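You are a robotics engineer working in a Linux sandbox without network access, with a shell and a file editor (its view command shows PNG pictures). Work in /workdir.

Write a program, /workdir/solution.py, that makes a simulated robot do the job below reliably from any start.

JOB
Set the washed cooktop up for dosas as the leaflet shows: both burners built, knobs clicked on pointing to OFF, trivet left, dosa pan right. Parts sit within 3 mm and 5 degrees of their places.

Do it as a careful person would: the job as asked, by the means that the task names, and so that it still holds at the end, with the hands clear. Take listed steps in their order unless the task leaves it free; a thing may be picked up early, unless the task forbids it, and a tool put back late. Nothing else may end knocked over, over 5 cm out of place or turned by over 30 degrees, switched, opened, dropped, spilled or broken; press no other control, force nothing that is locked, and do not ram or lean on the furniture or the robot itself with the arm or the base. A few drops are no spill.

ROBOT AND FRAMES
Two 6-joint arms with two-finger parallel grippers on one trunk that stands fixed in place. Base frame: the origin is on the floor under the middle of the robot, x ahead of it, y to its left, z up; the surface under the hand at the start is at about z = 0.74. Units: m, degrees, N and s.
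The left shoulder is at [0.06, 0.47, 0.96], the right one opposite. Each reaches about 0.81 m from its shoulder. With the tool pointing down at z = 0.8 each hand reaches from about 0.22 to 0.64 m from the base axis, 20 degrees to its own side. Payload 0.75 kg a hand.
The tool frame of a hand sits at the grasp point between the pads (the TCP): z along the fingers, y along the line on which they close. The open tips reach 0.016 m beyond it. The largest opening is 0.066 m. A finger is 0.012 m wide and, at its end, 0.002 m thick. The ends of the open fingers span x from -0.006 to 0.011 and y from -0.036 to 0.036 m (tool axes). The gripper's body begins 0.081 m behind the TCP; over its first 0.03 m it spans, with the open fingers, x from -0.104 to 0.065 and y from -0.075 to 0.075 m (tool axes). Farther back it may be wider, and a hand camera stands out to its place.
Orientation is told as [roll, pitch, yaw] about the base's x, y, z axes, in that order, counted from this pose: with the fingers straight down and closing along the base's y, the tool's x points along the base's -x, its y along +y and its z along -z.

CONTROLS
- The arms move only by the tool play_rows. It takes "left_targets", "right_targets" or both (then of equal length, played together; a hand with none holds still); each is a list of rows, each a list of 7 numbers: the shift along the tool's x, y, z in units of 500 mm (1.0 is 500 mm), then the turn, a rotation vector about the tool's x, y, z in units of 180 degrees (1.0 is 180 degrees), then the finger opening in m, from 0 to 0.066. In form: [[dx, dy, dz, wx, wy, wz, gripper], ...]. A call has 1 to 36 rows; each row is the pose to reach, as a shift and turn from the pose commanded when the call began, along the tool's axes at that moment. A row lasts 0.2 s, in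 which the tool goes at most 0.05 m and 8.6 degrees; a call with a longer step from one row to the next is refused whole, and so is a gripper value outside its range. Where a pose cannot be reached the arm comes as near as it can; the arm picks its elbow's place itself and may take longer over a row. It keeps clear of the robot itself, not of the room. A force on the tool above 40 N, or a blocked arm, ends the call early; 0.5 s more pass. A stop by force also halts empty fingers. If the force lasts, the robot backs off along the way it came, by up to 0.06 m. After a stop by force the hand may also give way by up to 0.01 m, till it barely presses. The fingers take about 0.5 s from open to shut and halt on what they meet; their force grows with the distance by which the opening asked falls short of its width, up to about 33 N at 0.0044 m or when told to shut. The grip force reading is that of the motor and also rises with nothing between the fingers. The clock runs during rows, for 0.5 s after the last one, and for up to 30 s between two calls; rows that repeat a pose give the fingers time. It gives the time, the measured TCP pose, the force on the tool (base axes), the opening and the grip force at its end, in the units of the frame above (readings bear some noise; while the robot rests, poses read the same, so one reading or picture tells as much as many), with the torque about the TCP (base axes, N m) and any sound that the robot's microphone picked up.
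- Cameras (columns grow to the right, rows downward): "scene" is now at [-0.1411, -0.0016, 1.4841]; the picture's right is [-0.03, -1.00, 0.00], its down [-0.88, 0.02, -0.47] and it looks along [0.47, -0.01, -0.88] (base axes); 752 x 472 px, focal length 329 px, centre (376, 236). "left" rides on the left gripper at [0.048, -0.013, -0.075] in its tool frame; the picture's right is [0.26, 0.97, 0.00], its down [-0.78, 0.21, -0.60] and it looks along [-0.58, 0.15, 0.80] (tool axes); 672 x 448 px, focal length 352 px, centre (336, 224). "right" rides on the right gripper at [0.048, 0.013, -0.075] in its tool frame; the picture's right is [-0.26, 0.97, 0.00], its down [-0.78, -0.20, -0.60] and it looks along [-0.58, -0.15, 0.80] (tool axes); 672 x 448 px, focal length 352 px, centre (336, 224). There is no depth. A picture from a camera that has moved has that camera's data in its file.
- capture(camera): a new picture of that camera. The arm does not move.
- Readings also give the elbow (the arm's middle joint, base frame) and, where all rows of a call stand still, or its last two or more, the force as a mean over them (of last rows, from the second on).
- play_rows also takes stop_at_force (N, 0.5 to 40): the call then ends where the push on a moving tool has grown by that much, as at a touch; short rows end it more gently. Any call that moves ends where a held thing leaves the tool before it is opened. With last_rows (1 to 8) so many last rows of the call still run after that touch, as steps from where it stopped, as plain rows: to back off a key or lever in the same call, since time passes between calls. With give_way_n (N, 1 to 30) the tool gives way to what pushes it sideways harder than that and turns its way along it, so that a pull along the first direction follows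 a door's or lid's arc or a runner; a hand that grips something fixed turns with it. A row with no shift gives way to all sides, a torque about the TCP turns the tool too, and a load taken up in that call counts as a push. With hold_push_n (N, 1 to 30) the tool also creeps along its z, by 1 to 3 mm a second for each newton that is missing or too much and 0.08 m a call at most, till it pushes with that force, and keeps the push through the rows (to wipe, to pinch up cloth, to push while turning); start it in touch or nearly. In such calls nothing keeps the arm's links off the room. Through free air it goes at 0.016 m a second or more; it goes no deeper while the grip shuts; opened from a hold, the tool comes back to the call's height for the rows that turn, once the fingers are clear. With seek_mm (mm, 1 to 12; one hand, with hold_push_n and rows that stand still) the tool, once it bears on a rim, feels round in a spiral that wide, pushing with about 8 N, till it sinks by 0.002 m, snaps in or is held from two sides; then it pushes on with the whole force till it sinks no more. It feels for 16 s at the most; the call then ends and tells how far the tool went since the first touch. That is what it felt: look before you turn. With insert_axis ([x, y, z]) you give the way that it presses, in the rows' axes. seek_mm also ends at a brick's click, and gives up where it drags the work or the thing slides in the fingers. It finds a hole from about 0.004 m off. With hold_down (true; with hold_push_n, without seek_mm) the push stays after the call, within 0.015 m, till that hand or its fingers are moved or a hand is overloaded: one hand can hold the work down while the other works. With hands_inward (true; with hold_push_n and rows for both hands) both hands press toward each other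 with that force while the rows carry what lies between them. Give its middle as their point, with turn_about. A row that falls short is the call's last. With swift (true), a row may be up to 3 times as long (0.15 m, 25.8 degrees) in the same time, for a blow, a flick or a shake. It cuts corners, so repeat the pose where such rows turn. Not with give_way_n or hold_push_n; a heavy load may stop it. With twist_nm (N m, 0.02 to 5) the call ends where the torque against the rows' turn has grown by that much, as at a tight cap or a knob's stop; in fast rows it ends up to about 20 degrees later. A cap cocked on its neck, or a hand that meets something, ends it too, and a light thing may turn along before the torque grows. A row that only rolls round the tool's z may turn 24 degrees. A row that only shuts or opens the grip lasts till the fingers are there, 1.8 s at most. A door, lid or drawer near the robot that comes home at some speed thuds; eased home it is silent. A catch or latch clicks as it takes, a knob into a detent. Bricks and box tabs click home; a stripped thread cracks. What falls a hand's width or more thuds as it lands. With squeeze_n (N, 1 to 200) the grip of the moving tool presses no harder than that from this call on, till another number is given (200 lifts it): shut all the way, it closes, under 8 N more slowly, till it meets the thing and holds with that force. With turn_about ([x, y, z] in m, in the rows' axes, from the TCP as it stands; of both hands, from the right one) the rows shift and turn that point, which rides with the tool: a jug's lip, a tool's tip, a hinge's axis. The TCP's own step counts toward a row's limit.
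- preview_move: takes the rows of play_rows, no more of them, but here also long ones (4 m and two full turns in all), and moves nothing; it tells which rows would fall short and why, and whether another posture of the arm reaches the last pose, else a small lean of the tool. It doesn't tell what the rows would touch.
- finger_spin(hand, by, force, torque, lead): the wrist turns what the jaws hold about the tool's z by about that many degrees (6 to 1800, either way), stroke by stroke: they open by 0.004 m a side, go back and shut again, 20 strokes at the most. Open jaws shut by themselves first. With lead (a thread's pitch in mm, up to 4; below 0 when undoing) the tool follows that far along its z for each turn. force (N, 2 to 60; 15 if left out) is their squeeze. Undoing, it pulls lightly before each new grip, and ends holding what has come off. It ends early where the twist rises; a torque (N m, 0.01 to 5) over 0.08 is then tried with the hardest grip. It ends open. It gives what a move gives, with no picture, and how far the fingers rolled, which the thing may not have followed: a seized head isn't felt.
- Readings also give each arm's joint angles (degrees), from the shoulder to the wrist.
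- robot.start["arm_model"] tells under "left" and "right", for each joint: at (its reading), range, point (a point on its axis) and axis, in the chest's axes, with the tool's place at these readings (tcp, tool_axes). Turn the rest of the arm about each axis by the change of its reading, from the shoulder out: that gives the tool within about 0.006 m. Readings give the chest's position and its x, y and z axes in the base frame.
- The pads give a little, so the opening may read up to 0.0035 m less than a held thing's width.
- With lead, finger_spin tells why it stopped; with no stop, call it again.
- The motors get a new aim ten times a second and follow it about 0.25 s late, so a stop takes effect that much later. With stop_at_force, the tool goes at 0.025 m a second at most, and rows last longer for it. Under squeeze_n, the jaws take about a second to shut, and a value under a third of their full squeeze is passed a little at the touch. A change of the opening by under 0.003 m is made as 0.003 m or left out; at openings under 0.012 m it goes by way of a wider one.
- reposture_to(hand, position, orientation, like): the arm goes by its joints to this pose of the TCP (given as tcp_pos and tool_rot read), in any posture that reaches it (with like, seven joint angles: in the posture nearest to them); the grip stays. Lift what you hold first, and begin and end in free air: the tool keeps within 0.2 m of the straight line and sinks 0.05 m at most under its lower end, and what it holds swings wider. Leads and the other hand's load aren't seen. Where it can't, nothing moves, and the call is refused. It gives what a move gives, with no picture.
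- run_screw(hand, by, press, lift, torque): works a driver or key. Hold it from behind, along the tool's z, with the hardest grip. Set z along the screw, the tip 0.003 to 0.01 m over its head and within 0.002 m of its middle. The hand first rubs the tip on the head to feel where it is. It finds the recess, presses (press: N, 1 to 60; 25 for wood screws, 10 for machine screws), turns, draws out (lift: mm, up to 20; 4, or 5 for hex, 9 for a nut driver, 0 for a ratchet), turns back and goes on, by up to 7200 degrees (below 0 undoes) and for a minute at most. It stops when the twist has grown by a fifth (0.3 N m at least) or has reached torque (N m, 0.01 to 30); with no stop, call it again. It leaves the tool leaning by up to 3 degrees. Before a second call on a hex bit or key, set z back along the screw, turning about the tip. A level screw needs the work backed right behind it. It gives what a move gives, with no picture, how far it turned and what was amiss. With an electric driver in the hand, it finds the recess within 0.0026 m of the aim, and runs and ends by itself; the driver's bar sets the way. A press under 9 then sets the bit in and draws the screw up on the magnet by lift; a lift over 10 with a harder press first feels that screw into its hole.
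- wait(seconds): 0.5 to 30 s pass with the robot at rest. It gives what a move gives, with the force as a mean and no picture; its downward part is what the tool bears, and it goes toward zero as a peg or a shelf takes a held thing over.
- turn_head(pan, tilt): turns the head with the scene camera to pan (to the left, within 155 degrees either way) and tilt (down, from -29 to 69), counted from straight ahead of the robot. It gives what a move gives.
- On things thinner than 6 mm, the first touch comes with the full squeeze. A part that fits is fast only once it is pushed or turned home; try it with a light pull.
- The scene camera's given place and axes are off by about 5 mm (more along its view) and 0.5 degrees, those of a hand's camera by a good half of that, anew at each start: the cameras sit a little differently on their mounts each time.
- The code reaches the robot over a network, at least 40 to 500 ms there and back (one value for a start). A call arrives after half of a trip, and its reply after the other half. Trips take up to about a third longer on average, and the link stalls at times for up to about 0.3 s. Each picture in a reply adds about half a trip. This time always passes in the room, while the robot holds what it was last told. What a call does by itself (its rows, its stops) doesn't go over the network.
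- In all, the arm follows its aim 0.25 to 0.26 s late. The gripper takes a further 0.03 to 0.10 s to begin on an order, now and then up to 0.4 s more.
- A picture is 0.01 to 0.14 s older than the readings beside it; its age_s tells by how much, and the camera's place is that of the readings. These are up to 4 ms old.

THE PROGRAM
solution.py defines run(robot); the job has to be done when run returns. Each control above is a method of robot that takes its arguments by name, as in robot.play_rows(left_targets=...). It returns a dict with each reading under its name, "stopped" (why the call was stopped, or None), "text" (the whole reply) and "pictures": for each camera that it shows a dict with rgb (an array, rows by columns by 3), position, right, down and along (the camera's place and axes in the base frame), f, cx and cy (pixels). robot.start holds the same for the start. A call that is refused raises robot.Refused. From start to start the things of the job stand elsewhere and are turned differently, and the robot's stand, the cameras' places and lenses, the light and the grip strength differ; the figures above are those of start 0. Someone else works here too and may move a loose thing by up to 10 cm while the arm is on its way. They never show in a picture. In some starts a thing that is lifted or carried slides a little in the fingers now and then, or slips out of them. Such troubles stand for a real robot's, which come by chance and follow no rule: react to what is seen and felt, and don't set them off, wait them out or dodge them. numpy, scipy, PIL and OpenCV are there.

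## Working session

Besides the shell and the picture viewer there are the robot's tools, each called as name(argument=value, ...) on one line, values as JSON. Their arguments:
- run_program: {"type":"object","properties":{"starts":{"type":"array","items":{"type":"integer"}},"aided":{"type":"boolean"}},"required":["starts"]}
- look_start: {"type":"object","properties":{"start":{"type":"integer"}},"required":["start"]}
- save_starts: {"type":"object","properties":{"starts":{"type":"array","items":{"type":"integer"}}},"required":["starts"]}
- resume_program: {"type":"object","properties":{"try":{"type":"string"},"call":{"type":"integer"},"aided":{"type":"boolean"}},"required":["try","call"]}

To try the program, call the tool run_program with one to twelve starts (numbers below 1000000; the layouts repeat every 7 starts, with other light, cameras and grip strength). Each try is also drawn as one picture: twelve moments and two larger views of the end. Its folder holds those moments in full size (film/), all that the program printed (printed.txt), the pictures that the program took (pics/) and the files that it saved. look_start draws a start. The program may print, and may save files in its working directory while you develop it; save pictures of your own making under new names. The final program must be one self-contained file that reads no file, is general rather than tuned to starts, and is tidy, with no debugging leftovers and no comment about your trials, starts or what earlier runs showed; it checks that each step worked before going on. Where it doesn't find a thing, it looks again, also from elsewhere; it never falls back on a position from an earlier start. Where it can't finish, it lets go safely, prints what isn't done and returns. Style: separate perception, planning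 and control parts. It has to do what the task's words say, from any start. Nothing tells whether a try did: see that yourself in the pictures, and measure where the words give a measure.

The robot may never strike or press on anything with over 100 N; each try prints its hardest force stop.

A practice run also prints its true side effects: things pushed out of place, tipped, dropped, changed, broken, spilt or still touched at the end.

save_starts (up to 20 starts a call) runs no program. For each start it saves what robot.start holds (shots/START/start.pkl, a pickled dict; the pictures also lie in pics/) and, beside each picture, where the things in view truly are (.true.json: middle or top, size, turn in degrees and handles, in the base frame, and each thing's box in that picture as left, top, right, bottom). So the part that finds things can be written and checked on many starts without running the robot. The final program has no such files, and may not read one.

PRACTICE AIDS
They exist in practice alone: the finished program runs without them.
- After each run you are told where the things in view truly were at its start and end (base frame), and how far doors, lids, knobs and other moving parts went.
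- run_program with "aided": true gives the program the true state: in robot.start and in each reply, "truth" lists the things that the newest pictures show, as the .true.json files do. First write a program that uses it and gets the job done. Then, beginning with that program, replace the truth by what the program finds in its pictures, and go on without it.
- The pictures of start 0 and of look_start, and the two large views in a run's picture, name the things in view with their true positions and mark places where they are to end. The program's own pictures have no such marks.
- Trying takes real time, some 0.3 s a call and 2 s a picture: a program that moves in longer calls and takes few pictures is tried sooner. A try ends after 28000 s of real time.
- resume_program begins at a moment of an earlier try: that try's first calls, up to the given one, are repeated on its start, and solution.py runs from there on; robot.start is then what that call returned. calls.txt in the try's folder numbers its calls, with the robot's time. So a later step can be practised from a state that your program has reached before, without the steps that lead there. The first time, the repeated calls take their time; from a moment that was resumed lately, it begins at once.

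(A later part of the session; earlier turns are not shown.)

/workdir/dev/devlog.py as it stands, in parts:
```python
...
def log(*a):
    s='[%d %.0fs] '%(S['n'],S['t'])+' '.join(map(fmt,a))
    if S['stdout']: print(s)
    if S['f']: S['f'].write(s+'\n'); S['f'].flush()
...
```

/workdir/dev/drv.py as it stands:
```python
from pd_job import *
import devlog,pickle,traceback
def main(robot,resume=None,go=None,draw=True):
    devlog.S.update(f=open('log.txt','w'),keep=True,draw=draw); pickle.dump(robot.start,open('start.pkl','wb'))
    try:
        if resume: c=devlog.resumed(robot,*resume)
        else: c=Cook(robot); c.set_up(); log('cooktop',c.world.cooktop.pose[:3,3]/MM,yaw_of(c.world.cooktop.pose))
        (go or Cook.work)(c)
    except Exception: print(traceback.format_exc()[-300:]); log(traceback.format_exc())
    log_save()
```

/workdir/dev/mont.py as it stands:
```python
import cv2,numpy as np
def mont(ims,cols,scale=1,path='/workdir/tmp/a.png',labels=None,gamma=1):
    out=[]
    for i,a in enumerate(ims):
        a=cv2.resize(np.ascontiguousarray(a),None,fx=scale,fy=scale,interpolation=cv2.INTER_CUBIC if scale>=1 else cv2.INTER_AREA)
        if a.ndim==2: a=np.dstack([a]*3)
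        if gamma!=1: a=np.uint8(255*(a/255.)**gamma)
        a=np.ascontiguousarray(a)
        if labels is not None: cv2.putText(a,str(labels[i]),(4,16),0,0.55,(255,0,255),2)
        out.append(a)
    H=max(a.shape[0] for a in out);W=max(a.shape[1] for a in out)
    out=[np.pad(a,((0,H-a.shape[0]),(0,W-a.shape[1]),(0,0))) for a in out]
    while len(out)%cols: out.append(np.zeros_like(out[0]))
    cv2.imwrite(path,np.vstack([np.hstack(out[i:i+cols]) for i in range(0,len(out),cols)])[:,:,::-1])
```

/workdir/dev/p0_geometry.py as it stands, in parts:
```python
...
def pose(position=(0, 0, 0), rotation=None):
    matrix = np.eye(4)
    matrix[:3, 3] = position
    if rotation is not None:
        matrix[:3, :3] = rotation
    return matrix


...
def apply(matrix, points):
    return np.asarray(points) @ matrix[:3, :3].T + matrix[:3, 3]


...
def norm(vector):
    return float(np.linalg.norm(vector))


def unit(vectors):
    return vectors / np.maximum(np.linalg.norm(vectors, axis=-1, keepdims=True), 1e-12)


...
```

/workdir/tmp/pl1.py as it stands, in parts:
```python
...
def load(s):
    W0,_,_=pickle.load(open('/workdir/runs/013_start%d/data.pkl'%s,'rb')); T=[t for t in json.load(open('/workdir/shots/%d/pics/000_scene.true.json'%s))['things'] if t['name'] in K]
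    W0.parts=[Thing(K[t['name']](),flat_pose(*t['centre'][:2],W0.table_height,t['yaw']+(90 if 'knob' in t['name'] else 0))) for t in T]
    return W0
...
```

View /workdir/runs/059_start0/film.png

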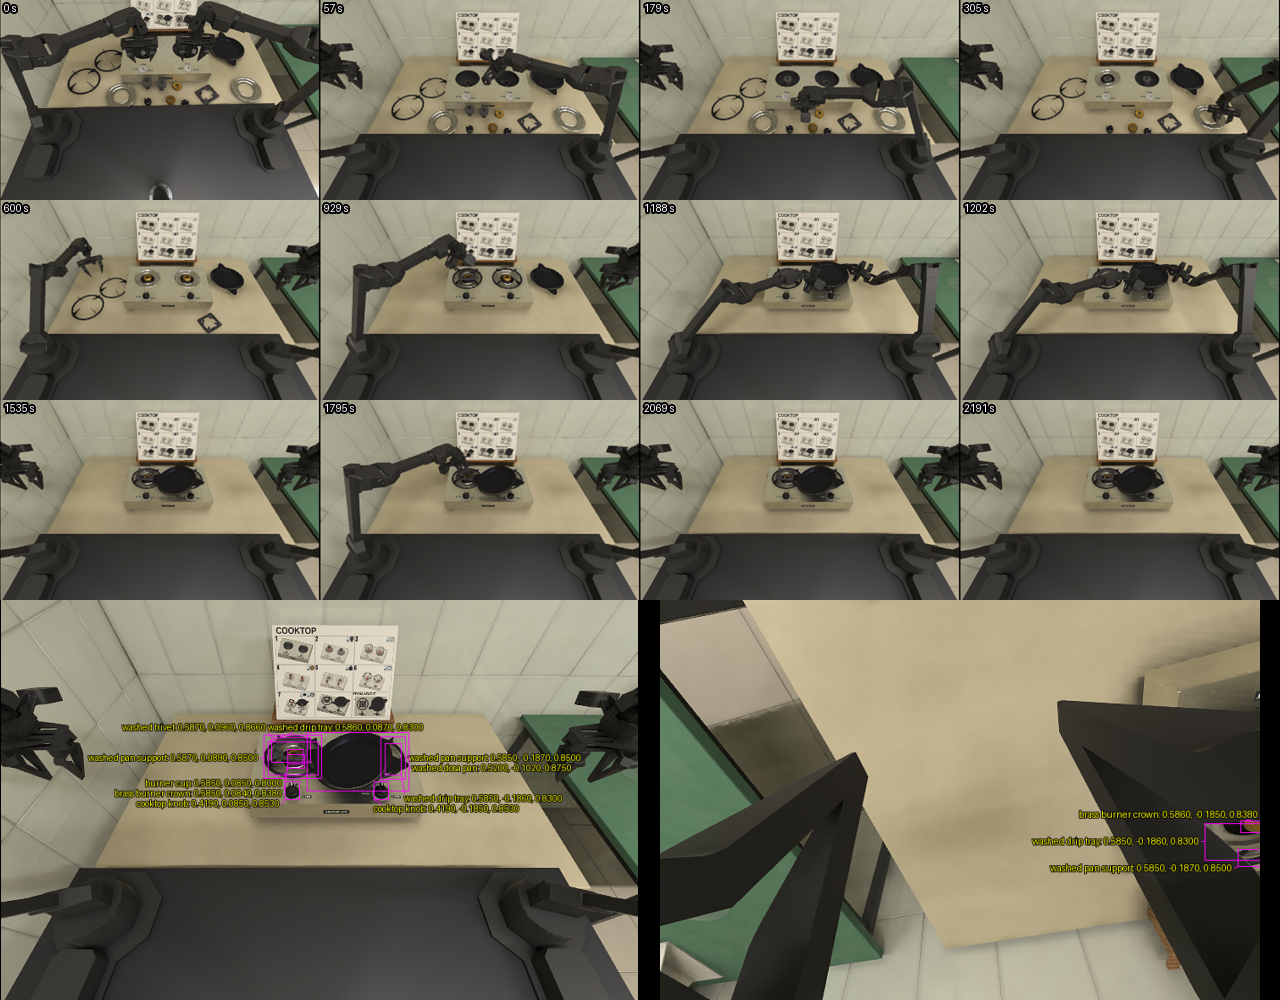

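```bash
cd /workdir; awk '/CHECKPOINT 440/{p=1} p' runs/059_start0/log.txt | grep -v "short\|settle\|sighting\|fit .* cooktop\|fit .*cup\|fit .*crown" | cut -c1-215 | head -75
```

```text
[440 1134s] CHECKPOINT 440
[442 1142s]   fit left dosa pan  OK sup 0.811 len 210 sur 1.24 [-4.29  4.48  3.61  3.36  0.6  -0.89] sd [0.52 0.49 0.35 0.09 0.1  0.18]
[442 1142s] TRUTH vantage Pan [ 291. -162.  862.] z [ 715. 1009.] yaw -83 tilt 83 | est-true [10.05 -0.38  1.52] dyaw 6.21 lean 82.6
[445 1151s]   fit left dosa pan  OK sup 0.756 len 168 sur 0.764 [ 0.28 -0.49 -0.14 -0.06  0.06 -0.01] sd [0.51 0.21 0.17 0.07 0.09 0.1 ]
[445 1151s] TRUTH join Pan [ 291. -161.  862.] z [ 715. 1009.] yaw -83 tilt 83 | est-true [10.09 -1.48  1.65] dyaw 6.24 lean 82.6
[447 1156s] at rim [ 1.04  1.76  0.25 -0.24  0.21  0.12]
[448 1158s] rim gap 4.3
[448 1158s] CHECKPOINT 448
[452 1170s]   borne left 3.9 [-0.89 -3.36 25.6 ] [ 0.57 -6.31 -1.82] [6.7, -6.0, -3.5] [ 0.22  0.16 -0.22 -2.    0.34  0.08]
[452 1170s]   borne right 4.3 [-0.4   2.78 10.59] [-1.91  1.19  0.13] [0.0, -0.1, -5.7] [-0.36  0.53 -0.21 -2.    0.01  0.99]
[452 1170s] TRUTH by hands Pan [ 289. -168. 1058.] z [ 898. 1217.] yaw -76 tilt 66 | est-true [  7.48   6.98 -20.99] dyaw 4.13 lean 68.6
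[453 1170s]   fit left dosa pan  OK sup 0.581 len 113 sur 2.71 [ 7.15 -3.25  7.78  1.75 -0.48 -1.4 ] sd [2.31 0.57 0.69 0.14 0.24 0.23]
[453 1170s] WIDER dosa pan 0.339
[453 1170s] TRUTH wider Pan [ 289. -168. 1058.] z [ 898. 1217.] yaw -76 tilt 66 | est-true [ 14.58   0.28 -15.98] dyaw 2.86 lean 66.8
[453 1170s] TRUTH by left Pan [ 289. -168. 1058.] z [ 898. 1217.] yaw -76 tilt 66 | est-true [ 14.58   0.28 -15.98] dyaw 2.86 lean 66.8
[455 1183s]   borne left 3.9 [-2.23 -4.83  3.32] [-0.98 -0.02  0.48] [5.5, -6.7, -6.4] [ 0.1   0.15 -0.17 -1.74  0.83 -0.01]
[455 1183s]   borne right 4.3 [ 1.48 -0.1   6.69] [-1.65 -0.15  0.51] [1.2, 0.7, -8.4] [-0.37  0.52 -0.14 -2.   -0.73  0.94]
[455 1183s] TRUTH by hands Pan [ 567. -192.  915.] z [897. 932.] yaw -57 tilt 2 | est-true [24.66  4.05  2.04] dyaw -6.62 lean 1.19
[456 1183s]   fit left dosa pan  OK sup 0.647 len 117 sur 0.819 [ 1.49 -1.17 -0.56  0.42  0.28 -0.  ] sd [1.71 0.39 0.5  0.11 0.18 0.16]
[456 1183s] TRUTH by left Pan [ 567. -192.  915.] z [898. 931.] yaw -57 tilt 2 | est-true [24.25  2.18  1.53] dyaw -6.61 lean 1.52
[457 1183s]   fit scene dosa pan  BAD sup 0.277 len 112 sur 0.877 [-0.16 -0.42 -0.35  0.01  0.09 -0.08] sd [1.16 0.68 0.82 0.21 0.19 0.21]
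[457 1183s] TRUTH by scene Pan [ 567. -192.  915.] z [898. 931.] yaw -57 tilt 2 | est-true [24.25  2.2   1.54] dyaw -6.61 lean 1.52
[457 1183s] CHECKPOINT 457
[458 1188s]   borne left 3.9 [ 1.36 -1.33 -0.97] [-0.17  0.02 -0.16] [-5.0, 7.3, -9.9] [ 0.1  -0.07  0.39 -1.71  0.8  -0.08]
[458 1188s]   borne right 4.7 [ 1.11 -0.97 -0.9 ] [-0.34 -0.31  0.45] [2.6, -0.3, -10.7] [-0.36  0.45 -0.1  -2.   -0.73  0.92]
[458 1188s] TRUTH by hands Pan [ 570. -189.  885.] z [871. 899.] yaw -58 tilt 0 | est-true [24.16  1.94  1.49] dyaw -7.01 lean 0.155
[459 1188s]   fit left dosa pan  OK sup 0.641 len 117 sur 0.416 [ 0.12 -0.24 -0.23 -0.21 -0.18  0.05] sd [1.03 0.67 0.32 0.11 0.12 0.29]
[459 1188s] TRUTH by left Pan [ 570. -189.  885.] z [871. 899.] yaw -58 tilt 0 | est-true [24.06  1.84  1.31] dyaw -6.95 lean 0.171
[460 1188s]   fit scene dosa pan  BAD sup 0.317 len 109 sur 0.763 [-0.03 -0.34 -0.21  0.05  0.07 -0.07] sd [0.86 0.72 0.68 0.2  0.19 0.31]
[460 1188s] TRUTH by scene Pan [ 570. -189.  885.] z [871. 899.] yaw -58 tilt 0 | est-true [24.06  1.84  1.31] dyaw -6.95 lean 0.171
[460 1188s] miss 6 [ 1.7   0.5  -0.97 -0.08 -0.18  0.08]
[461 1191s]   borne left 3.9 [ 0.22 -0.62 -4.42] [-0.16  0.11  0.17] [3.9, -4.6, -9.8] [ 0.1  -0.14  0.35 -1.71  1.13 -0.08]
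[461 1191s]   borne right 4.7 [ 0.55 -0.91 -0.41] [-0.26 -0.14  0.45] [-0.5, -0.2, -9.5] [-0.35  0.4  -0.08 -2.   -0.78  0.86]
[461 1191s] TRUTH by hands Pan [ 569. -188.  883.] z [868. 899.] yaw -59 tilt 1 | est-true [24.32  1.34  1.88] dyaw -6.02 lean 0.95
[462 1191s]   fit left dosa pan  OK sup 0.631 len 116 sur 0.373 [ 0.16 -0.33 -0.19 -0.16 -0.04 -0.02] sd [1.   0.43 0.31 0.1  0.11 0.19]
[462 1191s] TRUTH by left Pan [ 569. -188.  883.] z [868. 899.] yaw -59 tilt 1 | est-true [24.18  1.15  1.73] dyaw -6.03 lean 0.903
[463 1191s]   fit scene dosa pan  BAD sup 0.312 len 110 sur 0.68 [ 0.02 -0.27 -0.04  0.09  0.04 -0.08] sd [0.84 0.63 0.67 0.2  0.18 0.23]
[463 1191s] TRUTH by scene Pan [ 569. -188.  883.] z [868. 899.] yaw -59 tilt 1 | est-true [24.18  1.15  1.73] dyaw -6.03 lean 0.903
[463 1191s] miss 6 [ 1.19 -0.07 -2.55  0.35 -0.83  0.  ]
[464 1194s]   borne left 3.9 [1.34 1.15 3.61] [-0.37  0.34  0.15] [2.6, -3.0, -7.6] [ 0.1  -0.14  0.35 -1.71  1.13 -0.08]
[464 1194s]   borne right 5.1 [1.17 0.71 3.17] [-0.57 -0.14  0.5 ] [-2.0, -0.4, -6.0] [-0.35  0.4  -0.08 -2.   -0.78  0.86]
[464 1194s] TRUTH by hands Pan [ 570. -186.  882.] z [866. 898.] yaw -59 tilt 1 | est-true [24.29  1.01  1.63] dyaw -6.13 lean 0.495
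[465 1194s]   fit left dosa pan  OK sup 0.636 len 116 sur 0.298 [ 0.17 -0.15  0.05 -0.14 -0.03  0.13] sd [1.01 0.38 0.31 0.1  0.11 0.17]
[465 1194s] TRUTH by left Pan [ 570. -186.  882.] z [866. 898.] yaw -59 tilt 1 | est-true [24.26  0.86  1.67] dyaw -5.99 lean 0.357
[466 1194s]   fit scene dosa pan  BAD sup 0.299 len 109 sur 0.61 [-0.   -0.21 -0.05  0.07  0.06 -0.07] sd [0.85 0.61 0.68 0.2  0.18 0.22]
[466 1194s] TRUTH by scene Pan [ 570. -187.  882.] z [866. 898.] yaw -59 tilt 1 | est-true [24.26  1.86  1.67] dyaw -5.99 lean 0.357
[466 1194s] miss 0 [-0.14  1.62  2.38  0.26  0.19  0.04]
[467 1197s]   borne left 3.9 [1.44 0.01 1.11] [-0.59  0.2   0.08] [3.7, -2.1, -7.6] [ 0.1  -0.14  0.35 -1.71  1.13 -0.08]
[467 1197s]   borne right 5.1 [0.94 0.01 3.44] [-0.8  -0.06  0.1 ] [-2.2, -0.4, -7.1] [-0.35  0.4  -0.08 -2.   -0.78  0.86]
[467 1197s] TRUTH by hands Pan [ 570. -187.  879.] z [865. 893.] yaw -59 tilt 0 | est-true [24.2   1.08  1.93] dyaw -6.1 lean 0.758
[468 1197s]   fit left dosa pan  OK sup 0.636 len 116 sur 0.586 [ 0.07 -0.25 -0.32 -0.58 -0.18  0.04] sd [1.   0.5  0.3  0.1  0.11 0.22]
[468 1197s] TRUTH by left Pan [ 570. -187.  879.] z [865. 893.] yaw -59 tilt 0 | est-true [24.14  1.04  1.67] dyaw -6.06 lean 0.538
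[469 1197s]   fit scene dosa pan  BAD sup 0.262 len 109 sur 0.875 [-0.02 -0.35 -0.27  0.03  0.07 -0.05] sd [0.84 0.64 0.68 0.2  0.18 0.25]
[469 1197s] TRUTH by scene Pan [ 570. -187.  879.] z [865. 893.] yaw -59 tilt 0 | est-true [24.14  1.04  1.67] dyaw -6.06 lean 0.538
[469 1197s] miss 0 [ 0.72  1.12 -0.62  0.07 -0.55 -0.03]
[469 1197s] miss 0 [ 0.72  1.12 -0.62  0.07 -0.55 -0.03]
[472 1201s] TRUTH rest Pan [ 570. -188.  879.] z [866. 892.] yaw -59 tilt 0 | est-true [24.14  2.04  1.67] dyaw -6.06 lean 0.538
[478 1224s]   fit right dosa pan  BAD sup 0.219 len 285 sur 2.56 [ 5.89  4.81 -0.24  0.08 -0.06 -0.43] sd [0.35 0.22 0.38 0.46 0.55 0.2 ]
[480 1227s]   fit right dosa pan  BAD sup 0.222 len 360 sur 3.48 [-0.77 -9.15 -0.47 -0.34  0.71  2.68] sd [0.28 0.19 0.38 0.32 0.33 0.13]
[480 1227s]   fit right dosa pan  OK sup 0.91 len 317 sur 1.67 [ -3.79 -16.14  -0.13   0.14   0.22   5.47] sd [0.17 0.07 0.14 0.17 0.26 0.04]
[480 1227s]   fit right dosa pan  OK sup 0.949 len 361 sur 1.94 [-0.2  -0.24  0.42  0.06 -0.11  0.05] sd [0.11 0.05 0.11 0.09 0.13 0.03]
[480 1227s] MISFIT right dosa pan [ -3.94 -14.9    0.23] lean 0.167 yaw 5.51
[480 1227s] TRUTH left Pan [ 570. -188.  879.] z [866. 892.] yaw -59 tilt 0 | est-true [ 7.77 -1.31  2.3 ] dyaw -0.564 lean 0.203
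[482 1234s]   fit right dosa pan  OK sup 0.744 len 86 sur 1.19 [ 1.74 -6.2   0.67  0.86 -0.01 -0.71] sd [1.21 4.59 0.59 0.25 0.4  3.55]
[482 1234s] WIDER dosa pan 0.561
[482 1234s] TRUTH wider Pan [ 570. -188.  879.] z [866. 892.] yaw -59 tilt 0 | est-true [ 0.85 -8.53  2.71] dyaw -0.738 lean 0.836
[484 1237s]   fit right dosa pan  OK sup 0.585 len 120 sur 1.06 [-0.75  2.88  0.04 -0.    0.23  1.33] sd [1.02 2.53 0.48 0.17 0.26 1.69]
[486 1242s] at ear [ 0.4   0.19  1.11 -0.07  0.07  0.15]
[487 1245s] ear gap 4.3
[490 1254s]   fit left dosa pan  OK sup 0.803 len 155 sur 1.18 [-2.32  7.24 -0.25 -0.64 -0.17 -0.76] sd [0.54 0.18 0.17 0.08 0.07 0.1 ]
[490 1254s] WIDER dosa pan 0.666
[490 1254s] TRUTH wider Pan [ 570. -188.  879.] z [866. 892.] yaw -59 tilt 0 | est-true [ 7.98 -0.63  2.67] dyaw -0.153 lean 0.238
[490 1254s] TRUTH join Pan [ 570. -188.  879.] z [866. 892.] yaw -59 tilt 0 | est-true [ 7.98 -0.63  2.67] dyaw -0.153 lean 0.238
[493 1262s] at rim [ 0.55  0.2  -0.58  0.19  0.28  0.01]
[494 1263s] rim gap 4.3
```

```bash
cd /workdir; for s in 4 5 6; do echo "--- $s"; dev/lq 059_start$s 100 150 | grep -v "press\|heard\|no dosa" | sed 's/ tilt [0-9. ]* w.*//' | awk 'NR>9'; done
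```

```text
--- 4
[102 299s] MISFIT left tray [1.03 1.95 0.25] lean 0.146 yaw 0 T [636. 137. 830.] yaw -140 tilt 0 
[102 299s] ===== left tray left adjust
[118 343s] MISFIT left tray [ 0.3  -0.06  0.87] lean 0.143 yaw 0 T [635. 135. 830.] yaw -140 tilt 0  #118
[118 343s] ===== right tray right 
[144 413s] MISFIT right tray [0.9  1.11 0.35] lean 0.229 yaw 0 T [ 636. -134.  830.] yaw -18 tilt 0  #144
[144 413s] ===== left crown left 
[167 468s] MISFIT left crown [ 1.08 -0.42  0.27] lean 0.864 yaw 0 T [636. 135. 838.] yaw -45 tilt 0  #167
[167 468s] ===== right crown right 
[189 526s] MISFIT right crown [ 0.96 -0.33  0.54] lean 0.716 yaw 0 T [ 635. -135.  838.] yaw -65 tilt 0  #189
[189 526s] ===== left knob left 
[219 595s] MISFIT left knob [-0.55 -0.44  0.72] lean 0.616 yaw 1.18 T [469. 135. 853.] yaw 1 tilt 0  #219
[219 595s] ===== right knob right 
[254 681s] MISFIT right knob [-0.43  0.3   0.75] lean 0.429 yaw -4.64 T [ 469. -135.  853.] yaw -5 tilt 0 
[254 681s] ===== right knob right adjust
[280 741s] MISFIT right knob [-0.49  0.27  0.51] lean 0.267 yaw -4.73 T [ 469. -135.  853.] yaw -5 tilt 0 
[280 741s] ===== right knob right adjust
[306 800s] MISFIT right knob [-0.62  0.39  0.68] lean 0.478 yaw -4.61 T [ 469. -135.  853.] yaw -5 tilt 0 
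[306 800s] ===== right knob right adjust
[332 860s] MISFIT right knob [-0.55  0.43  0.8 ] lean 0.483 yaw -4.79 T [ 469. -135.  853.] yaw -5 tilt 0 
[332 860s] ===== right knob right adjust
[357 918s] MISFIT right knob [-0.6   0.48  0.76] lean 0.451 yaw -4.92 T [ 469. -135.  853.] yaw -5 tilt 0 
[357 918s] ===== right knob right adjust
[383 978s] MISFIT right knob [-0.64  0.49  0.77] lean 0.497 yaw -4.72 T [ 469. -135.  853.] yaw -5 tilt 0 
[383 978s] ===== right knob right adjust
[408 1035s] MISFIT right knob [-0.64  0.48  0.72] lean 0.481 yaw -4.88 T [ 469. -135.  853.] yaw -5 tilt 0 
[408 1035s] ===== right knob right adjust
[433 1092s] MISFIT right knob [-0.59  0.42  0.7 ] lean 0.408 yaw -4.76 T [ 469. -135.  853.] yaw -5 tilt 0 
[433 1092s] ===== right knob right adjust
[458 1150s] MISFIT right knob [-0.68  0.51  0.76] lean 0.441 yaw -4.81 T [ 469. -135.  853.] yaw -5 tilt 0 
[458 1150s] ===== right knob right adjust
--- 5
[115 323s] ===== right tray right 
[142 394s] MISFIT right tray [-2.39  1.64  0.31] lean 0.543 yaw 0 T [ 582. -183.  830.] yaw 64 tilt 0 
[142 394s] ===== right tray right adjust
[157 426s] MISFIT right tray [-0.72 -1.11  0.14] lean 0.603 yaw 0 T [ 584. -186.  830.] yaw 63 tilt 0  #157
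[157 426s] ===== left crown left 
[179 482s] MISFIT left crown [0.35 0.   0.63] lean 0.817 yaw 0 T [585.  85. 838.] yaw 33 tilt 0  #179
[179 482s] ===== right crown right 
[201 535s] MISFIT right crown [0.36 0.53 0.68] lean 0.195 yaw 0 T [ 586. -184.  838.] yaw -126 tilt 0  #201
[201 535s] ===== left knob right 
[222 586s] ===== left knob left 
[251 648s] MISFIT left knob [-0.63 -0.27  0.45] lean 0.538 yaw 2.04 T [419.  85. 853.] yaw 2 tilt 0  #251
[251 648s] ===== right knob right 
[282 711s] MISFIT right knob [-0.75 -0.36  0.38] lean 0.396 yaw -1.2 T [ 419. -185.  853.] yaw -1 tilt 0  #282
[282 711s] ===== right pan support left 
[300 754s] ===== right pan support right 
[323 811s] MISFIT right pan support [-0.38  2.64  1.01] lean 0.59 yaw -0.227 T [ 583. -183.  852.] yaw -45 tilt 1 
[323 811s] ===== right pan support right adjust
[341 845s] MISFIT right pan support [-0.99 -0.44 -0.07] lean 0.0694 yaw -0.0192 T [ 584. -186.  850.] yaw -45 tilt 0  #341
[341 845s] ===== left pan support left 
[362 901s] MISFIT left pan support [-0.46 -0.62  0.08] lean 0.104 yaw 0.508 T [585.  84. 850.] yaw 135 tilt 0  #362
[362 901s] ===== left trivet right 
[383 952s] ===== left trivet left 
[403 1005s] MISFIT left trivet [-0.3  -1.11  0.3 ] lean 0.241 yaw 0.161 T [584.  85. 866.] yaw -90 tilt 0  #403 #432 #445 #453 #462
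[463 1173s] STOP play_rows stopped in row 8 (left hand): the force on the tool passed its limit at 40 N (the readings are from after the stop); the co
[464 1174s] STOP play_rows stopped in row 5 (left hand): the force on the tool passed its limit at 40 N (the readings are from after the stop); the co
[465 1176s] STOP play_rows stopped in row 7 (left hand): the force on the tool passed its limit at 40 N (the readings are from after the stop); the co
[466 1178s] STOP play_rows stopped in row 5 (left hand): the force on the tool passed its limit at 40 N (the readings are from after the stop); the co
[467 1179s] STOP play_rows stopped in row 5 (left hand): the force on the tool passed its limit at 40 N (the readings are from after the stop); the co
[467 1179s] SETBACK stopped in row 5 (left hand): the force on the tool passed its limit at 40 N (the readings are from after the stop); the commanded
[476 1205s] MISSING dosa pan [ 576.8  -203.27  900.3 ]
[476 1205s] SETBACK the dosa pan is not where it was put
--- 6
[112 304s] ===== left tray left adjust
[127 343s] MISFIT left tray [ 1.19 -0.76  0.22] lean 0.124 yaw 0 T [586.  84. 830.] yaw -69 tilt 0  #127
[127 343s] ===== right tray right 
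[154 414s] MISFIT right tray [ 3.34 -1.49  0.29] lean 0.143 yaw 0 T [ 588. -187.  830.] yaw 77 tilt 0 
[154 414s] ===== right tray right adjust
[172 463s] MISFIT right tray [ 2.53 -1.9   0.19] lean 0.0986 yaw 0 T [ 587. -187.  830.] yaw 77 tilt 0 
[172 463s] ===== right tray right adjust
[190 514s] MISFIT right tray [ 1.79 -1.06  0.21] lean 0.132 yaw 0 T [ 587. -186.  830.] yaw 76 tilt 0  #190
[190 514s] ===== left crown left 
[211 568s] MISFIT left crown [ 0.18 -0.01  0.45] lean 1.04 yaw 0 T [585.  85. 838.] yaw 4 tilt 0  #211
[211 568s] ===== right crown right 
[232 618s] MISFIT right crown [-0.14 -0.54  0.57] lean 0.828 yaw 0 T [ 585. -186.  838.] yaw -97 tilt 0  #232
[232 618s] ===== left knob left 
[251 682s] STOP play_rows stopped in row 2 (left hand): it sank and bears again, or is held from two sides; the commanded pose is now the measured one
[267 711s] MISFIT left knob [0.11 0.3  0.19] lean 0.355 yaw 1.09 T [419.  85. 854.] yaw 1 tilt 0 
[267 711s] ===== left knob left adjust
[289 751s] MISFIT left knob [-0.65 -0.42  0.61] lean 0.548 yaw -0.0437 T [419.  85. 853.] yaw 0 tilt 0  #289
[289 751s] ===== right knob right 
[316 807s] MISFIT right knob [-0.71 -0.49  0.68] lean 0.383 yaw -0.376 T [ 419. -185.  853.] yaw 0 tilt 0  #316
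[316 807s] ===== right pan support left 
[337 858s] ===== right pan support right 
[357 909s] MISFIT right pan support [ 0.31 -1.66  0.25] lean 0.0543 yaw -0.11 T [ 586. -186.  850.] yaw -45 tilt 0  #357
[357 909s] ===== left pan support left 
[380 968s] MISFIT left pan support [ 1.17 -2.67  0.22] lean 0.0959 yaw 0.332 T [588.  84. 850.] yaw 135 tilt 0 
[380 968s] ===== left pan support left adjust
[397 1005s] MISFIT left pan support [ 1.22 -2.11  0.25] lean 0.073 yaw -0.0307 T [587.  84. 850.] yaw 135 tilt 0 
[397 1005s] ===== left pan support left adjust
[414 1042s] MISFIT left pan support [ 0.36 -0.74  1.24] lean 0.684 yaw 0.0978 T [586.  85. 852.] yaw 135 tilt 1  #414
[414 1042s] ===== left trivet right 
[430 1086s] SETBACK in put the hand is blocked 16.6
[439 1104s] SETBACK in put the hand is blocked 16.4
[448 1123s] SETBACK in put the hand is blocked 16.2
[450 1126s] SETBACK the trivet doesn't go onto its place
[451 1129s] MISSING trivet [437.99 -45.73 847.87]
[455 1140s] ===== left trivet left 
[462 1166s] SETBACK the hand is blocked
[462 1166s] ===== left trivet left 
[468 1177s] SETBACK the hand is blocked
[468 1177s] ===== left trivet left 
[489 1223s] MISFIT left trivet [3.8  1.99 1.29] lean 0.211 yaw 0.645 T [587.  81. 867.] yaw -89 tilt 1 
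[489 1223s] ===== left trivet left adjust
[507 1268s] MISFIT left trivet [ 1.59 -0.79  1.34] lean 0.172 yaw 0.0254 T [584.  83. 867.] yaw -90 tilt 1 
[507 1268s] ===== left trivet left adjust
[530 1323s] MISFIT left trivet [3.38 2.09 1.34] lean 0.206 yaw -0.139 T [587.  82. 867.] yaw -90 tilt 1 
[530 1323s] ===== left trivet left adjust
[554 1381s] MISFIT left trivet [ 2.26 -0.27  1.26] lean 0.221 yaw -0.0737 T [585.  83. 867.] yaw -90 tilt 1 
[554 1381s] ===== left trivet left adjust
[572 1426s] MISFIT left trivet [ 1.61 -1.41  1.26] lean 0.228 yaw -0.367 T [584.  83. 867.] yaw -90 tilt 1  #572
[593 1481s] SETBACK there is no room for the grip #626 #639 #648 #657
[658 1647s] STOP play_rows stopped in row 14 (left hand): the force on the tool passed its limit at 40 N (the readings are from after the stop); the c
[671 1662s] STOP play_rows stopped in row 8 (left hand): the force on the tool passed its limit at 40 N (the readings are from after the stop); the co
[681 1673s] STOP play_rows stopped in row 6 (left hand): the force on the tool passed its limit at 40 N (the readings are from after the stop); the co
[685 1677s] STOP play_rows stopped in row 6 (left hand): the force on the tool passed its limit at 40 N (the readings are from after the stop); the co
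[686 1679s] STOP play_rows stopped in row 5 (left hand): the force on the tool passed its limit at 40 N (the readings are from after the stop); the co
[687 1681s] STOP play_rows stopped in row 6 (left hand): the force on the tool passed its limit at 40 N (the readings are from after the stop); the co
[688 1683s] STOP play_rows stopped in row 8 (left hand): the force on the tool passed its limit at 40 N (the readings are from after the stop); the co
[689 1684s] STOP play_rows stopped in row 5 (left hand): the force on the tool passed its limit at 40 N (the readings are from after the stop); the co
[689 1684s] SETBACK stopped in row 5 (left hand): the force on the tool passed its limit at 40 N (the readings are from after the stop); the commanded
[698 1710s] MISSING dosa pan [ 587.62 -185.11  875.16]
[698 1710s] SETBACK the dosa pan is not where it was put
```

```bash
cd /workdir; awk '/CHECKPOINT 462/{p=1} p' runs/059_start5/log.txt | grep -v "short\|settle\|sighting\|fit .* cooktop\|fit .*cup\|fit .*crown" | cut -c1-215 | head -5;  awk '/CHECKPOINT 445/{p=1} /CHECKPOINT 462/{p=0} p' runs/059_start5/log.txt | grep "TRUTH\|borne" | cut -c1-200; cat > tmp/calls.py <<'E'
import pickle,sys,glob,numpy as np
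np.set_printoptions(suppress=True,linewidth=220,precision=1)
L=pickle.load(open(glob.glob('/workdir/runs/'+sys.argv[1]+'*')[0]+'/log.pkl','rb'))
base=int(sys.argv[4]) if len(sys.argv)>4 else 0
for n in range(int(sys.argv[2]),int(sys.argv[3])+1):
    name,k,r=L[n-1-base]
    if 'left_tcp_pos' not in r or name=='capture': continue
    print(n,name,len(k.get('left_targets',k.get('right_targets',[]))),*[f"{h[0].upper()} {np.array(r[h+'_tcp_pos'])*1000} F{r[h+'_contact_force']} q{np.delete(r[h+'_joint angles'],2)}" for h in ('left','right')],(r['stopped'] or '')[:20])
E
python3 tmp/calls.py 059_start5 458 469;  python3 tmp/calls.py 059_start0 494 506
```

```text
[462 1170s] CHECKPOINT 462
[463 1173s] STOP play_rows stopped in row 8 (left hand): the force on the tool passed its limit at 40 N (the readings are from after the stop); the commanded pose is now the measured one
[464 1174s] STOP play_rows stopped in row 5 (left hand): the force on the tool passed its limit at 40 N (the readings are from after the stop); the commanded pose is now the measured one
[465 1176s] STOP play_rows stopped in row 7 (left hand): the force on the tool passed its limit at 40 N (the readings are from after the stop); the commanded pose is now the measured one
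[466 1178s] STOP play_rows stopped in row 5 (left hand): the force on the tool passed its limit at 40 N (the readings are from after the stop); the commanded pose is now the measured one
[447 1128s] TRUTH vantage Pan [ 299. -159.  860.] z [ 708. 1013.] yaw -86 tilt 79 | est-true [1.86 0.98 2.62] dyaw 7.9 lean 78.7
[450 1138s] TRUTH join Pan [ 299. -159.  861.] z [ 708. 1013.] yaw -86 tilt 79 | est-true [1.5  0.22 0.5 ] dyaw 7.91 lean 78.6
[457 1156s]   borne left 4.1 [ 1.37 -2.73 19.64] [ 0.97 -6.05 -3.21] [1.2, 2.5, -9.2] [ 0.86  0.   -0.04 -2.    0.06 -0.24]
[457 1156s]   borne right 4.1 [1.12 3.2  5.71] [-0.77  1.45  0.32] [-0.3, -0.5, -3.6] [ 0.   -0.03  0.13 -1.35  0.2   0.29]
[457 1156s] TRUTH by hands Pan [ 292. -161. 1043.] z [ 879. 1206.] yaw -77 tilt 69 | est-true [  5.19   3.95 -16.  ] dyaw 3.57 lean 66.4
[458 1156s] TRUTH by left Pan [ 292. -161. 1043.] z [ 879. 1206.] yaw -77 tilt 69 | est-true [  5.88   4.64 -15.44] dyaw 4.86 lean 69.2
[460 1170s]   borne left 4.1 [-1.33 -4.31  4.24] [-1.21  0.15  0.66] [4.2, -5.5, -7.5] [ 0.76  0.01 -0.01 -1.3   0.68 -0.37]
[460 1170s]   borne right 4.1 [ 0.79 -2.15  1.74] [-0.84 -0.51  0.41] [0.7, -0.5, -6.7] [ 0.03 -0.06  0.12 -1.9  -0.07  0.32]
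[460 1170s] TRUTH by hands Pan [ 569. -197.  913.] z [899. 928.] yaw -59 tilt 0 | est-true [15.08  7.76  1.66] dyaw -5.47 lean 0.849
[461 1170s] TRUTH wider Pan [ 569. -197.  913.] z [899. 928.] yaw -59 tilt 0 | est-true [ 7.77 -6.36  0.29] dyaw -1.64 lean 0.351
[461 1170s] TRUTH by left Pan [ 569. -197.  913.] z [899. 928.] yaw -59 tilt 0 | est-true [ 7.77 -6.36  0.29] dyaw -1.64 lean 0.351
[462 1170s] TRUTH by scene Pan [ 569. -197.  913.] z [899. 928.] yaw -59 tilt 0 | est-true [ 7.77 -6.34  0.3 ] dyaw -1.64 lean 0.352
459 play_rows 36 L [ 376.9 -105.  1003. ] F[-8.4, 14.4, -8.7] q[ 53.4  37.9  56.9  36.1  49.  -90.6] R [ 520.8 -331.1  959.4] F[-7.3, -0.7, -2.9] q[  3.3   9.3 125.  112.3  37.4 -36.2] 
460 play_rows 23 L [ 474.6 -127.9  918.7] F[4.2, -5.5, -7.5] q[ 54.5  55.6  39.6   4.8  37.1 -83.3] R [ 645.3 -340.5  923.2] F[0.7, -0.5, -6.7] q[ -1.   40.8  97.7 127.5  61.6 -62.7] 
463 play_rows 17 L [ 477.  -118.7  897.2] F[-10.8, 15.2, -4.8] q[ 53.3  55.7  42.8   8.4  35.8 -87. ] R [ 641.7 -336.1  905. ] F[0.0, 0.8, -5.4] q[ -0.1  42.   98.9 129.3  60.9 -65.8] stopped in row 8 (le
464 play_rows 14 L [ 479.6 -119.1  895.4] F[-6.0, 8.1, -4.6] q[ 53.3  56.   43.    7.9  34.6 -86.6] R [ 640.8 -339.8  904. ] F[0.7, 0.6, -4.4] q[ -0.5  42.1  99.2 129.3  61.4 -66.2] stopped in row 5 (le
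465 play_rows 13 L [ 483.4 -116.4  889.3] F[-9.1, 11.3, -4.8] q[ 52.8  56.   44.3   9.   33.  -88.2] R [ 640.7 -339.9  903.4] F[1.2, 0.4, -4.4] q[ -0.4  42.2  99.4 130.2  61.7 -67.6] stopped in row 7 (le
466 play_rows 13 L [ 485.  -116.8  888.4] F[-2.8, 4.4, -3.7] q[ 52.8  56.1  44.5   9.   32.1 -88.7] R [ 639.7 -342.3  902.3] F[0.9, -0.4, -4.2] q[ -0.7  42.2  99.7 130.2  62.1 -68. ] stopped in row 5 (le
467 play_rows 13 L [ 485.3 -116.4  885.6] F[-1.6, 2.4, -3.4] q[ 52.8  56.2  45.    9.1  31.3 -88.9] R [ 639.2 -342.9  900.5] F[-0.3, 0.6, -3.8] q[ -0.8  42.4  99.8 130.   62.3 -68.3] stopped in row 5 (le
468 play_rows 3 L [ 485.8 -116.8  885.2] F[-1.2, 0.6, -0.4] q[ 52.8  56.2  45.1   8.8  30.9 -88.9] R [ 638.4 -343.1  899.3] F[0.9, -0.1, -3.8] q[ -0.8  42.5  99.9 130.   62.3 -68.5] 
469 play_rows 10 L [ 475.  -101.5  926.9] F[0.2, -1.5, -1.9] q[ 52.7  46.9  56.2  10.3  26.5 -90.7] R [ 638.2 -343.4  898.1] F[1.0, 1.2, -3.4] q[ -0.9  42.5  99.9 130.   62.3 -68.4] 
494 play_rows 4 L [ 478.3 -118.4  878.2] F[-1.3, 1.6, -0.1] q[ 60.   64.3  28.9 -26.9  49.1 -55.4] R [ 647.8 -324.7  893.5] F[1.8, -0.5, -1.1] q[ -1.6  48.6  89.1 118.5  67.2 -55.5] 
497 play_rows 5 L [ 479.1 -118.2  878.6] F[-2.6, 4.4, -5.4] q[ 60.1  64.4  28.7 -27.6  49.2 -55.8] R [ 648.8 -324.2  894.6] F[1.9, -0.1, -4.4] q[ -1.4  48.6  89.1 119.3  67.2 -55.5] 
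498 play_rows 5 L [ 485.8 -118.   882.9] F[11.0, -19.1, -8.9] q[ 60.   64.2  29.4 -30.6  47.6 -55.6] R [ 652.5 -326.6  901.1] F[-1.1, -1.3, -5.3] q[ -1.4  48.6  89.1 121.7  67.8 -56. ] 
499 play_rows 9 L [ 492.6 -118.3  896.4] F[11.8, -20.8, -9.1] q[ 60.   64.3  27.7 -32.9  47.7 -56.7] R [ 656.7 -329.3  911.3] F[2.4, 1.2, -9.4] q[ -1.2  48.   89.4 124.4  68.  -56.2] 
502 play_rows 13 L [ 494.  -112.3  876.7] F[-8.3, 14.6, -3.0] q[ 59.2  64.4  30.3 -30.8  46.4 -58.2] R [ 653.8 -326.   901.2] F[-4.3, 1.5, -1.4] q[ -0.5  48.1  90.8 125.6  66.8 -57.5] stopped in row 7 (le
503 play_rows 12 L [ 496.2 -112.5  876.9] F[-4.4, 7.2, 0.5] q[ 59.2  64.3  31.1 -32.6  45.3 -56.8] R [ 654.5 -327.7  900.2] F[2.0, 0.2, -3.0] q[ -0.7  48.1  90.8 125.4  66.6 -57.9] stopped in row 4 (le
504 play_rows 13 L [ 497.9 -111.1  877.1] F[-3.2, 7.2, -0.6] q[ 59.   64.   31.5 -32.5  44.9 -57.3] R [ 654.3 -327.7  900.5] F[-0.3, -0.1, -1.2] q[ -0.6  47.9  91.2 126.   66.4 -58.4] stopped in row 6 (le
505 play_rows 13 L [ 500.4 -110.2  877.2] F[-7.5, 15.2, -1.4] q[ 58.7  64.1  31.2 -31.8  44.9 -58.3] R [ 653.9 -328.7  899.6] F[0.1, 0.7, -2.9] q[ -0.6  47.8  91.5 126.2  66.2 -58.3] stopped in row 7 (le
506 play_rows 13 L [ 501.7 -109.4  877.1] F[-4.9, 10.0, 0.0] q[ 58.7  63.8  32.2 -33.3  44.1 -57.5] R [ 653.9 -329.2  899.7] F[2.3, -0.6, -3.2] q[ -0.6  47.8  91.6 126.5  66.2 -58.5] stopped in row 5 (le
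```

```bash
cd /workdir; cat dev/shp.py; ls runs/059_start0/pics | sed -n '1,3p;$p'; python3 dev/shp.py 059_start0 3 0.7 442 445 453 456 457 490
```

```text
import sys,glob,pickle,numpy as np; sys.path.insert(0,'/workdir/dev')
from mont import mont
L=pickle.load(open(glob.glob('/workdir/runs/'+sys.argv[1]+'*')[0]+'/log.pkl','rb')); N=[int(a) for a in sys.argv[4:]]
mont([np.uint8(list(L[n-1][2]['pictures'].values())[0]['rgb']) for n in N],int(sys.argv[2]),float(sys.argv[3]),labels=N,gamma=.7)
000_left.json
000_left.png
000_right.json
845_left.png
```

View /workdir/tmp/a.png

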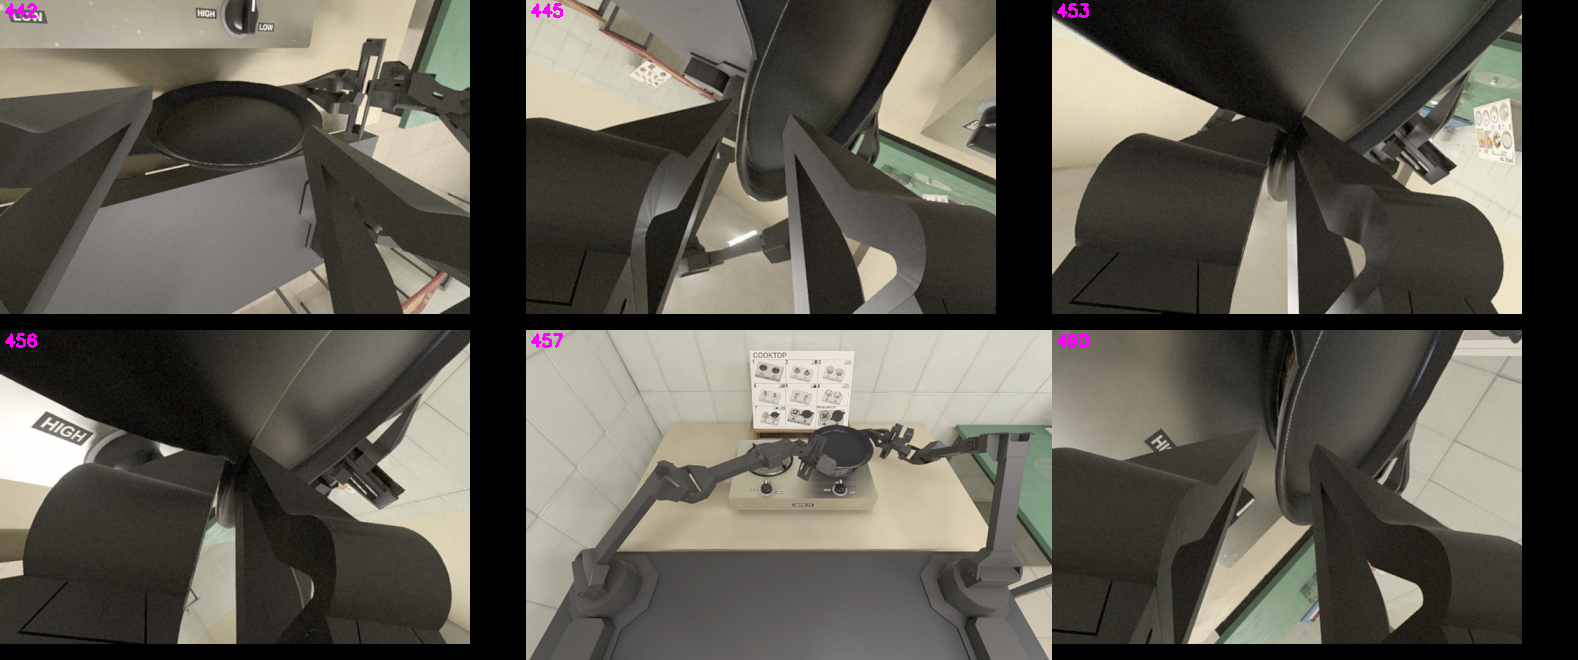

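```bash
cd /workdir; cat > tmp/t_pan3.py <<'E'
import sys; sys.path.insert(0,'/workdir/dev')
from drv import *
import glob
for run,ck,ns in (('059_start0',440,range(441,461)),('059_start5',445,range(446,464))):
    d=glob.glob('/workdir/runs/'+run+'*')[0]; L=pickle.load(open(d+'/log.pkl','rb')); _,c=pickle.load(open(d+'/state_%d.pkl'%ck,'rb'))
    off=c.world.cooktop.pose[:3,3]-[.585,-.05,.835]; print(run,'off',off*1000)
    for n in ns:
        name,k,r=L[n-1]
        if name=='capture' : continue
        c.link.readings=r; T=[t for t in r['truth'] if 'dosa' in t['name']]
        if not T: continue
        t=T[0]; cen=np.array(t['centre'])+off
        tips=[apply(a.tool,FINGERTIP)-cen for a in c.arms]
        ang=np.degrees(np.arccos(unit(tips[0])@unit(tips[1])))
        print(n,len(k.get('left_targets',[])),np.array(t['centre'])*1000,t['yaw'],t['tilt'],'L',tips[0]*1000,'%.0f'%(norm(tips[0])*1000),'R',tips[1]*1000,'%.0f'%(norm(tips[1])*1000),'ang %.0f'%ang,r['left_finger_gap'],r['left_contact_force'],r['right_contact_force'])
print(t)
E
python3 tmp/t_pan3.py
```

```text
059_start0 off [ 8.08 -1.82  0.82]
441 33 [ 291. -162.  862.] -83.0 83 L [ 77.79 115.22 210.21] 252 R [  26.99 -144.1   -26.8 ] 149 ang 122 0.0659 [3.0, -5.0, 2.0] [-1.3, -3.5, -0.1]
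443 21 [ 291. -162.  862.] -83.0 83 L [ 47.54 168.   111.59] 207 R [  26.98 -143.99  -26.8 ] 149 ang 147 0.0659 [4.1, -2.8, 1.2] [-0.7, -2.7, 0.1]
444 15 [ 291. -161.  862.] -83.0 83 L [  3.19 112.91  72.9 ] 134 R [  26.88 -144.89  -26.7 ] 150 ang 155 0.0238 [1.2, -2.5, -1.7] [-0.3, -3.3, 0.5]
446 8 [ 291. -161.  862.] -83.0 83 L [ -6.01 102.93  67.23] 123 R [  26.98 -144.48  -26.59] 149 ang 156 0.0238 [0.6, -1.6, -0.1] [0.6, -4.0, 0.2]
447 10 [ 291. -161.  862.] -83.0 83 L [-18.67  85.39  54.16] 103 R [  26.98 -144.48  -26.59] 149 ang 158 0.0238 [5.9, -6.4, -0.7] [0.0, -3.4, 0.2]
448 4 [ 293. -162.  863.] -83.0 83 L [-23.48  87.5   54.86] 106 R [  26.02 -144.61  -27.69] 150 ang 159 0.0043 [2.2, -0.7, 0.4] [1.5, -3.6, -2.2]
449 5 [ 292. -163.  865.] -82.0 85 L [-24.27  86.79  54.42] 105 R [  29.07 -144.12  -27.01] 149 ang 159 0.0039 [-4.5, 4.2, -7.3] [1.3, 2.4, -9.7]
450 5 [ 292. -165.  872.] -81.0 85 L [-24.84  85.06  57.65] 106 R [  31.04 -143.13  -30.51] 150 ang 158 0.0039 [3.8, -0.5, -7.3] [1.1, -1.4, -9.3]
451 5 [ 296. -168.  885.] -82.0 84 L [-24.89  81.02  64.39] 106 R [  30.53 -141.13  -40.27] 150 ang 158 0.0039 [4.9, -0.8, -8.1] [2.5, -2.9, -9.1]
452 30 [ 289. -168. 1058.] -76.0 66 L [-46.37  74.59  61.99] 108 R [  44.88 -136.35  -41.48] 149 ang 157 0.0039 [6.7, -6.0, -3.5] [0.0, -0.1, -5.7]
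454 36 [ 460. -182.  965.] -62.0 23 L [-85.26  60.89  23.08] 107 R [  79.23 -126.79  -10.52] 150 ang 156 0.0039 [-11.0, 15.2, -8.1] [-7.4, -0.3, -3.9]
455 22 [ 567. -192.  915.] -57.0 2 L [-91.73  54.15  -8.65] 107 R [  87.9  -120.64    9.82] 150 ang 157 0.0039 [5.5, -6.7, -6.4] [1.2, 0.7, -8.4]
458 15 [ 570. -189.  885.] -58.0 0 L [-90.63  56.33  -6.49] 107 R [  84.82 -122.43    8.89] 149 ang 157 0.0039 [-5.0, 7.3, -9.9] [2.6, -0.3, -10.7]
059_start5 off [ 0.25 -1.74  0.42]
446 33 [ 299. -159.  860.] -86.0 79 L [ 77.35 111.26 214.78] 254 R [  20.65 -145.93  -27.94] 150 ang 123 0.066 [1.4, -1.5, 0.4] [-0.3, -3.8, 5.0]
448 21 [ 299. -159.  861.] -86.0 79 L [ 48.6  162.99 118.48] 207 R [  20.55 -145.83  -29.04] 150 ang 147 0.066 [7.4, -6.4, 0.6] [0.3, -5.0, 6.1]
449 15 [ 299. -159.  861.] -86.0 79 L [  3.92 113.56  77.23] 137 R [  20.55 -145.73  -29.04] 150 ang 155 0.0241 [3.0, -5.4, -1.1] [-0.5, -4.5, 5.4]
451 9 [ 299. -159.  861.] -86.0 79 L [ -5.45 103.37  68.89] 124 R [  20.55 -145.73  -29.04] 150 ang 157 0.0241 [-1.1, 2.4, -0.9] [-0.3, -5.3, 4.4]
452 10 [ 299. -159.  861.] -86.0 79 L [-18.91  86.43  56.86] 105 R [  20.55 -145.63  -29.04] 150 ang 158 0.0241 [4.7, -5.8, 0.0] [-0.1, -4.6, 5.4]
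453 4 [ 298. -159.  860.] -85.0 78 L [-19.54  86.65  56.84] 105 R [  21.63 -145.53  -28.04] 150 ang 158 0.0041 [1.4, -2.1, -1.0] [1.2, -4.4, 3.6]
454 5 [ 297. -159.  861.] -84.0 80 L [-20.84  85.64  57.78] 105 R [  24.57 -145.56  -28.7 ] 150 ang 157 0.0037 [3.1, -1.7, -3.7] [2.9, 0.3, -3.1]
455 5 [ 294. -161.  867.] -82.0 85 L [-19.82  84.01  60.13] 105 R [  29.03 -143.61  -33.6 ] 150 ang 158 0.0041 [-1.0, 4.0, -8.6] [2.4, -0.6, -5.1]
456 5 [ 296. -162.  878.] -82.0 84 L [-19.61  78.13  67.28] 105 R [  29.35 -141.62  -43.06] 151 ang 157 0.0041 [1.6, 1.7, -9.2] [-0.9, -2.6, -5.6]
457 30 [ 292. -161. 1043.] -77.0 69 L [-40.36  72.99  63.78] 105 R [  43.86 -137.84  -42.51] 151 ang 157 0.0041 [1.2, 2.5, -9.2] [-0.3, -0.5, -3.6]
459 36 [ 456. -183.  963.] -65.0 25 L [-79.36  64.94  24.78] 105 R [  71.73 -132.04  -10.77] 151 ang 156 0.0041 [-8.4, 14.4, -8.7] [-7.3, -0.7, -2.9]
460 23 [ 569. -197.  913.] -59.0 0 L [-88.33  56.36  -4.83] 105 R [  83.43 -125.25    8.52] 151 ang 156 0.0041 [4.2, -5.5, -7.5] [0.7, -0.5, -6.7]
463 17 [ 569. -190.  892.] -60.0 1 L [-86.45  58.49  -6.03] 105 R [  80.01 -127.98   10.96] 151 ang 156 0.0041 [-10.8, 15.2, -4.8] [0.0, 0.8, -5.4]
{'name': 'washed dosa pan', 'centre': [0.569, -0.19, 0.892], 'size': [0.351, 0.251, 0.026], 'yaw': -60.0, 'tilt': 1, 'foot_top_z': [0.874, 0.909]}
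```

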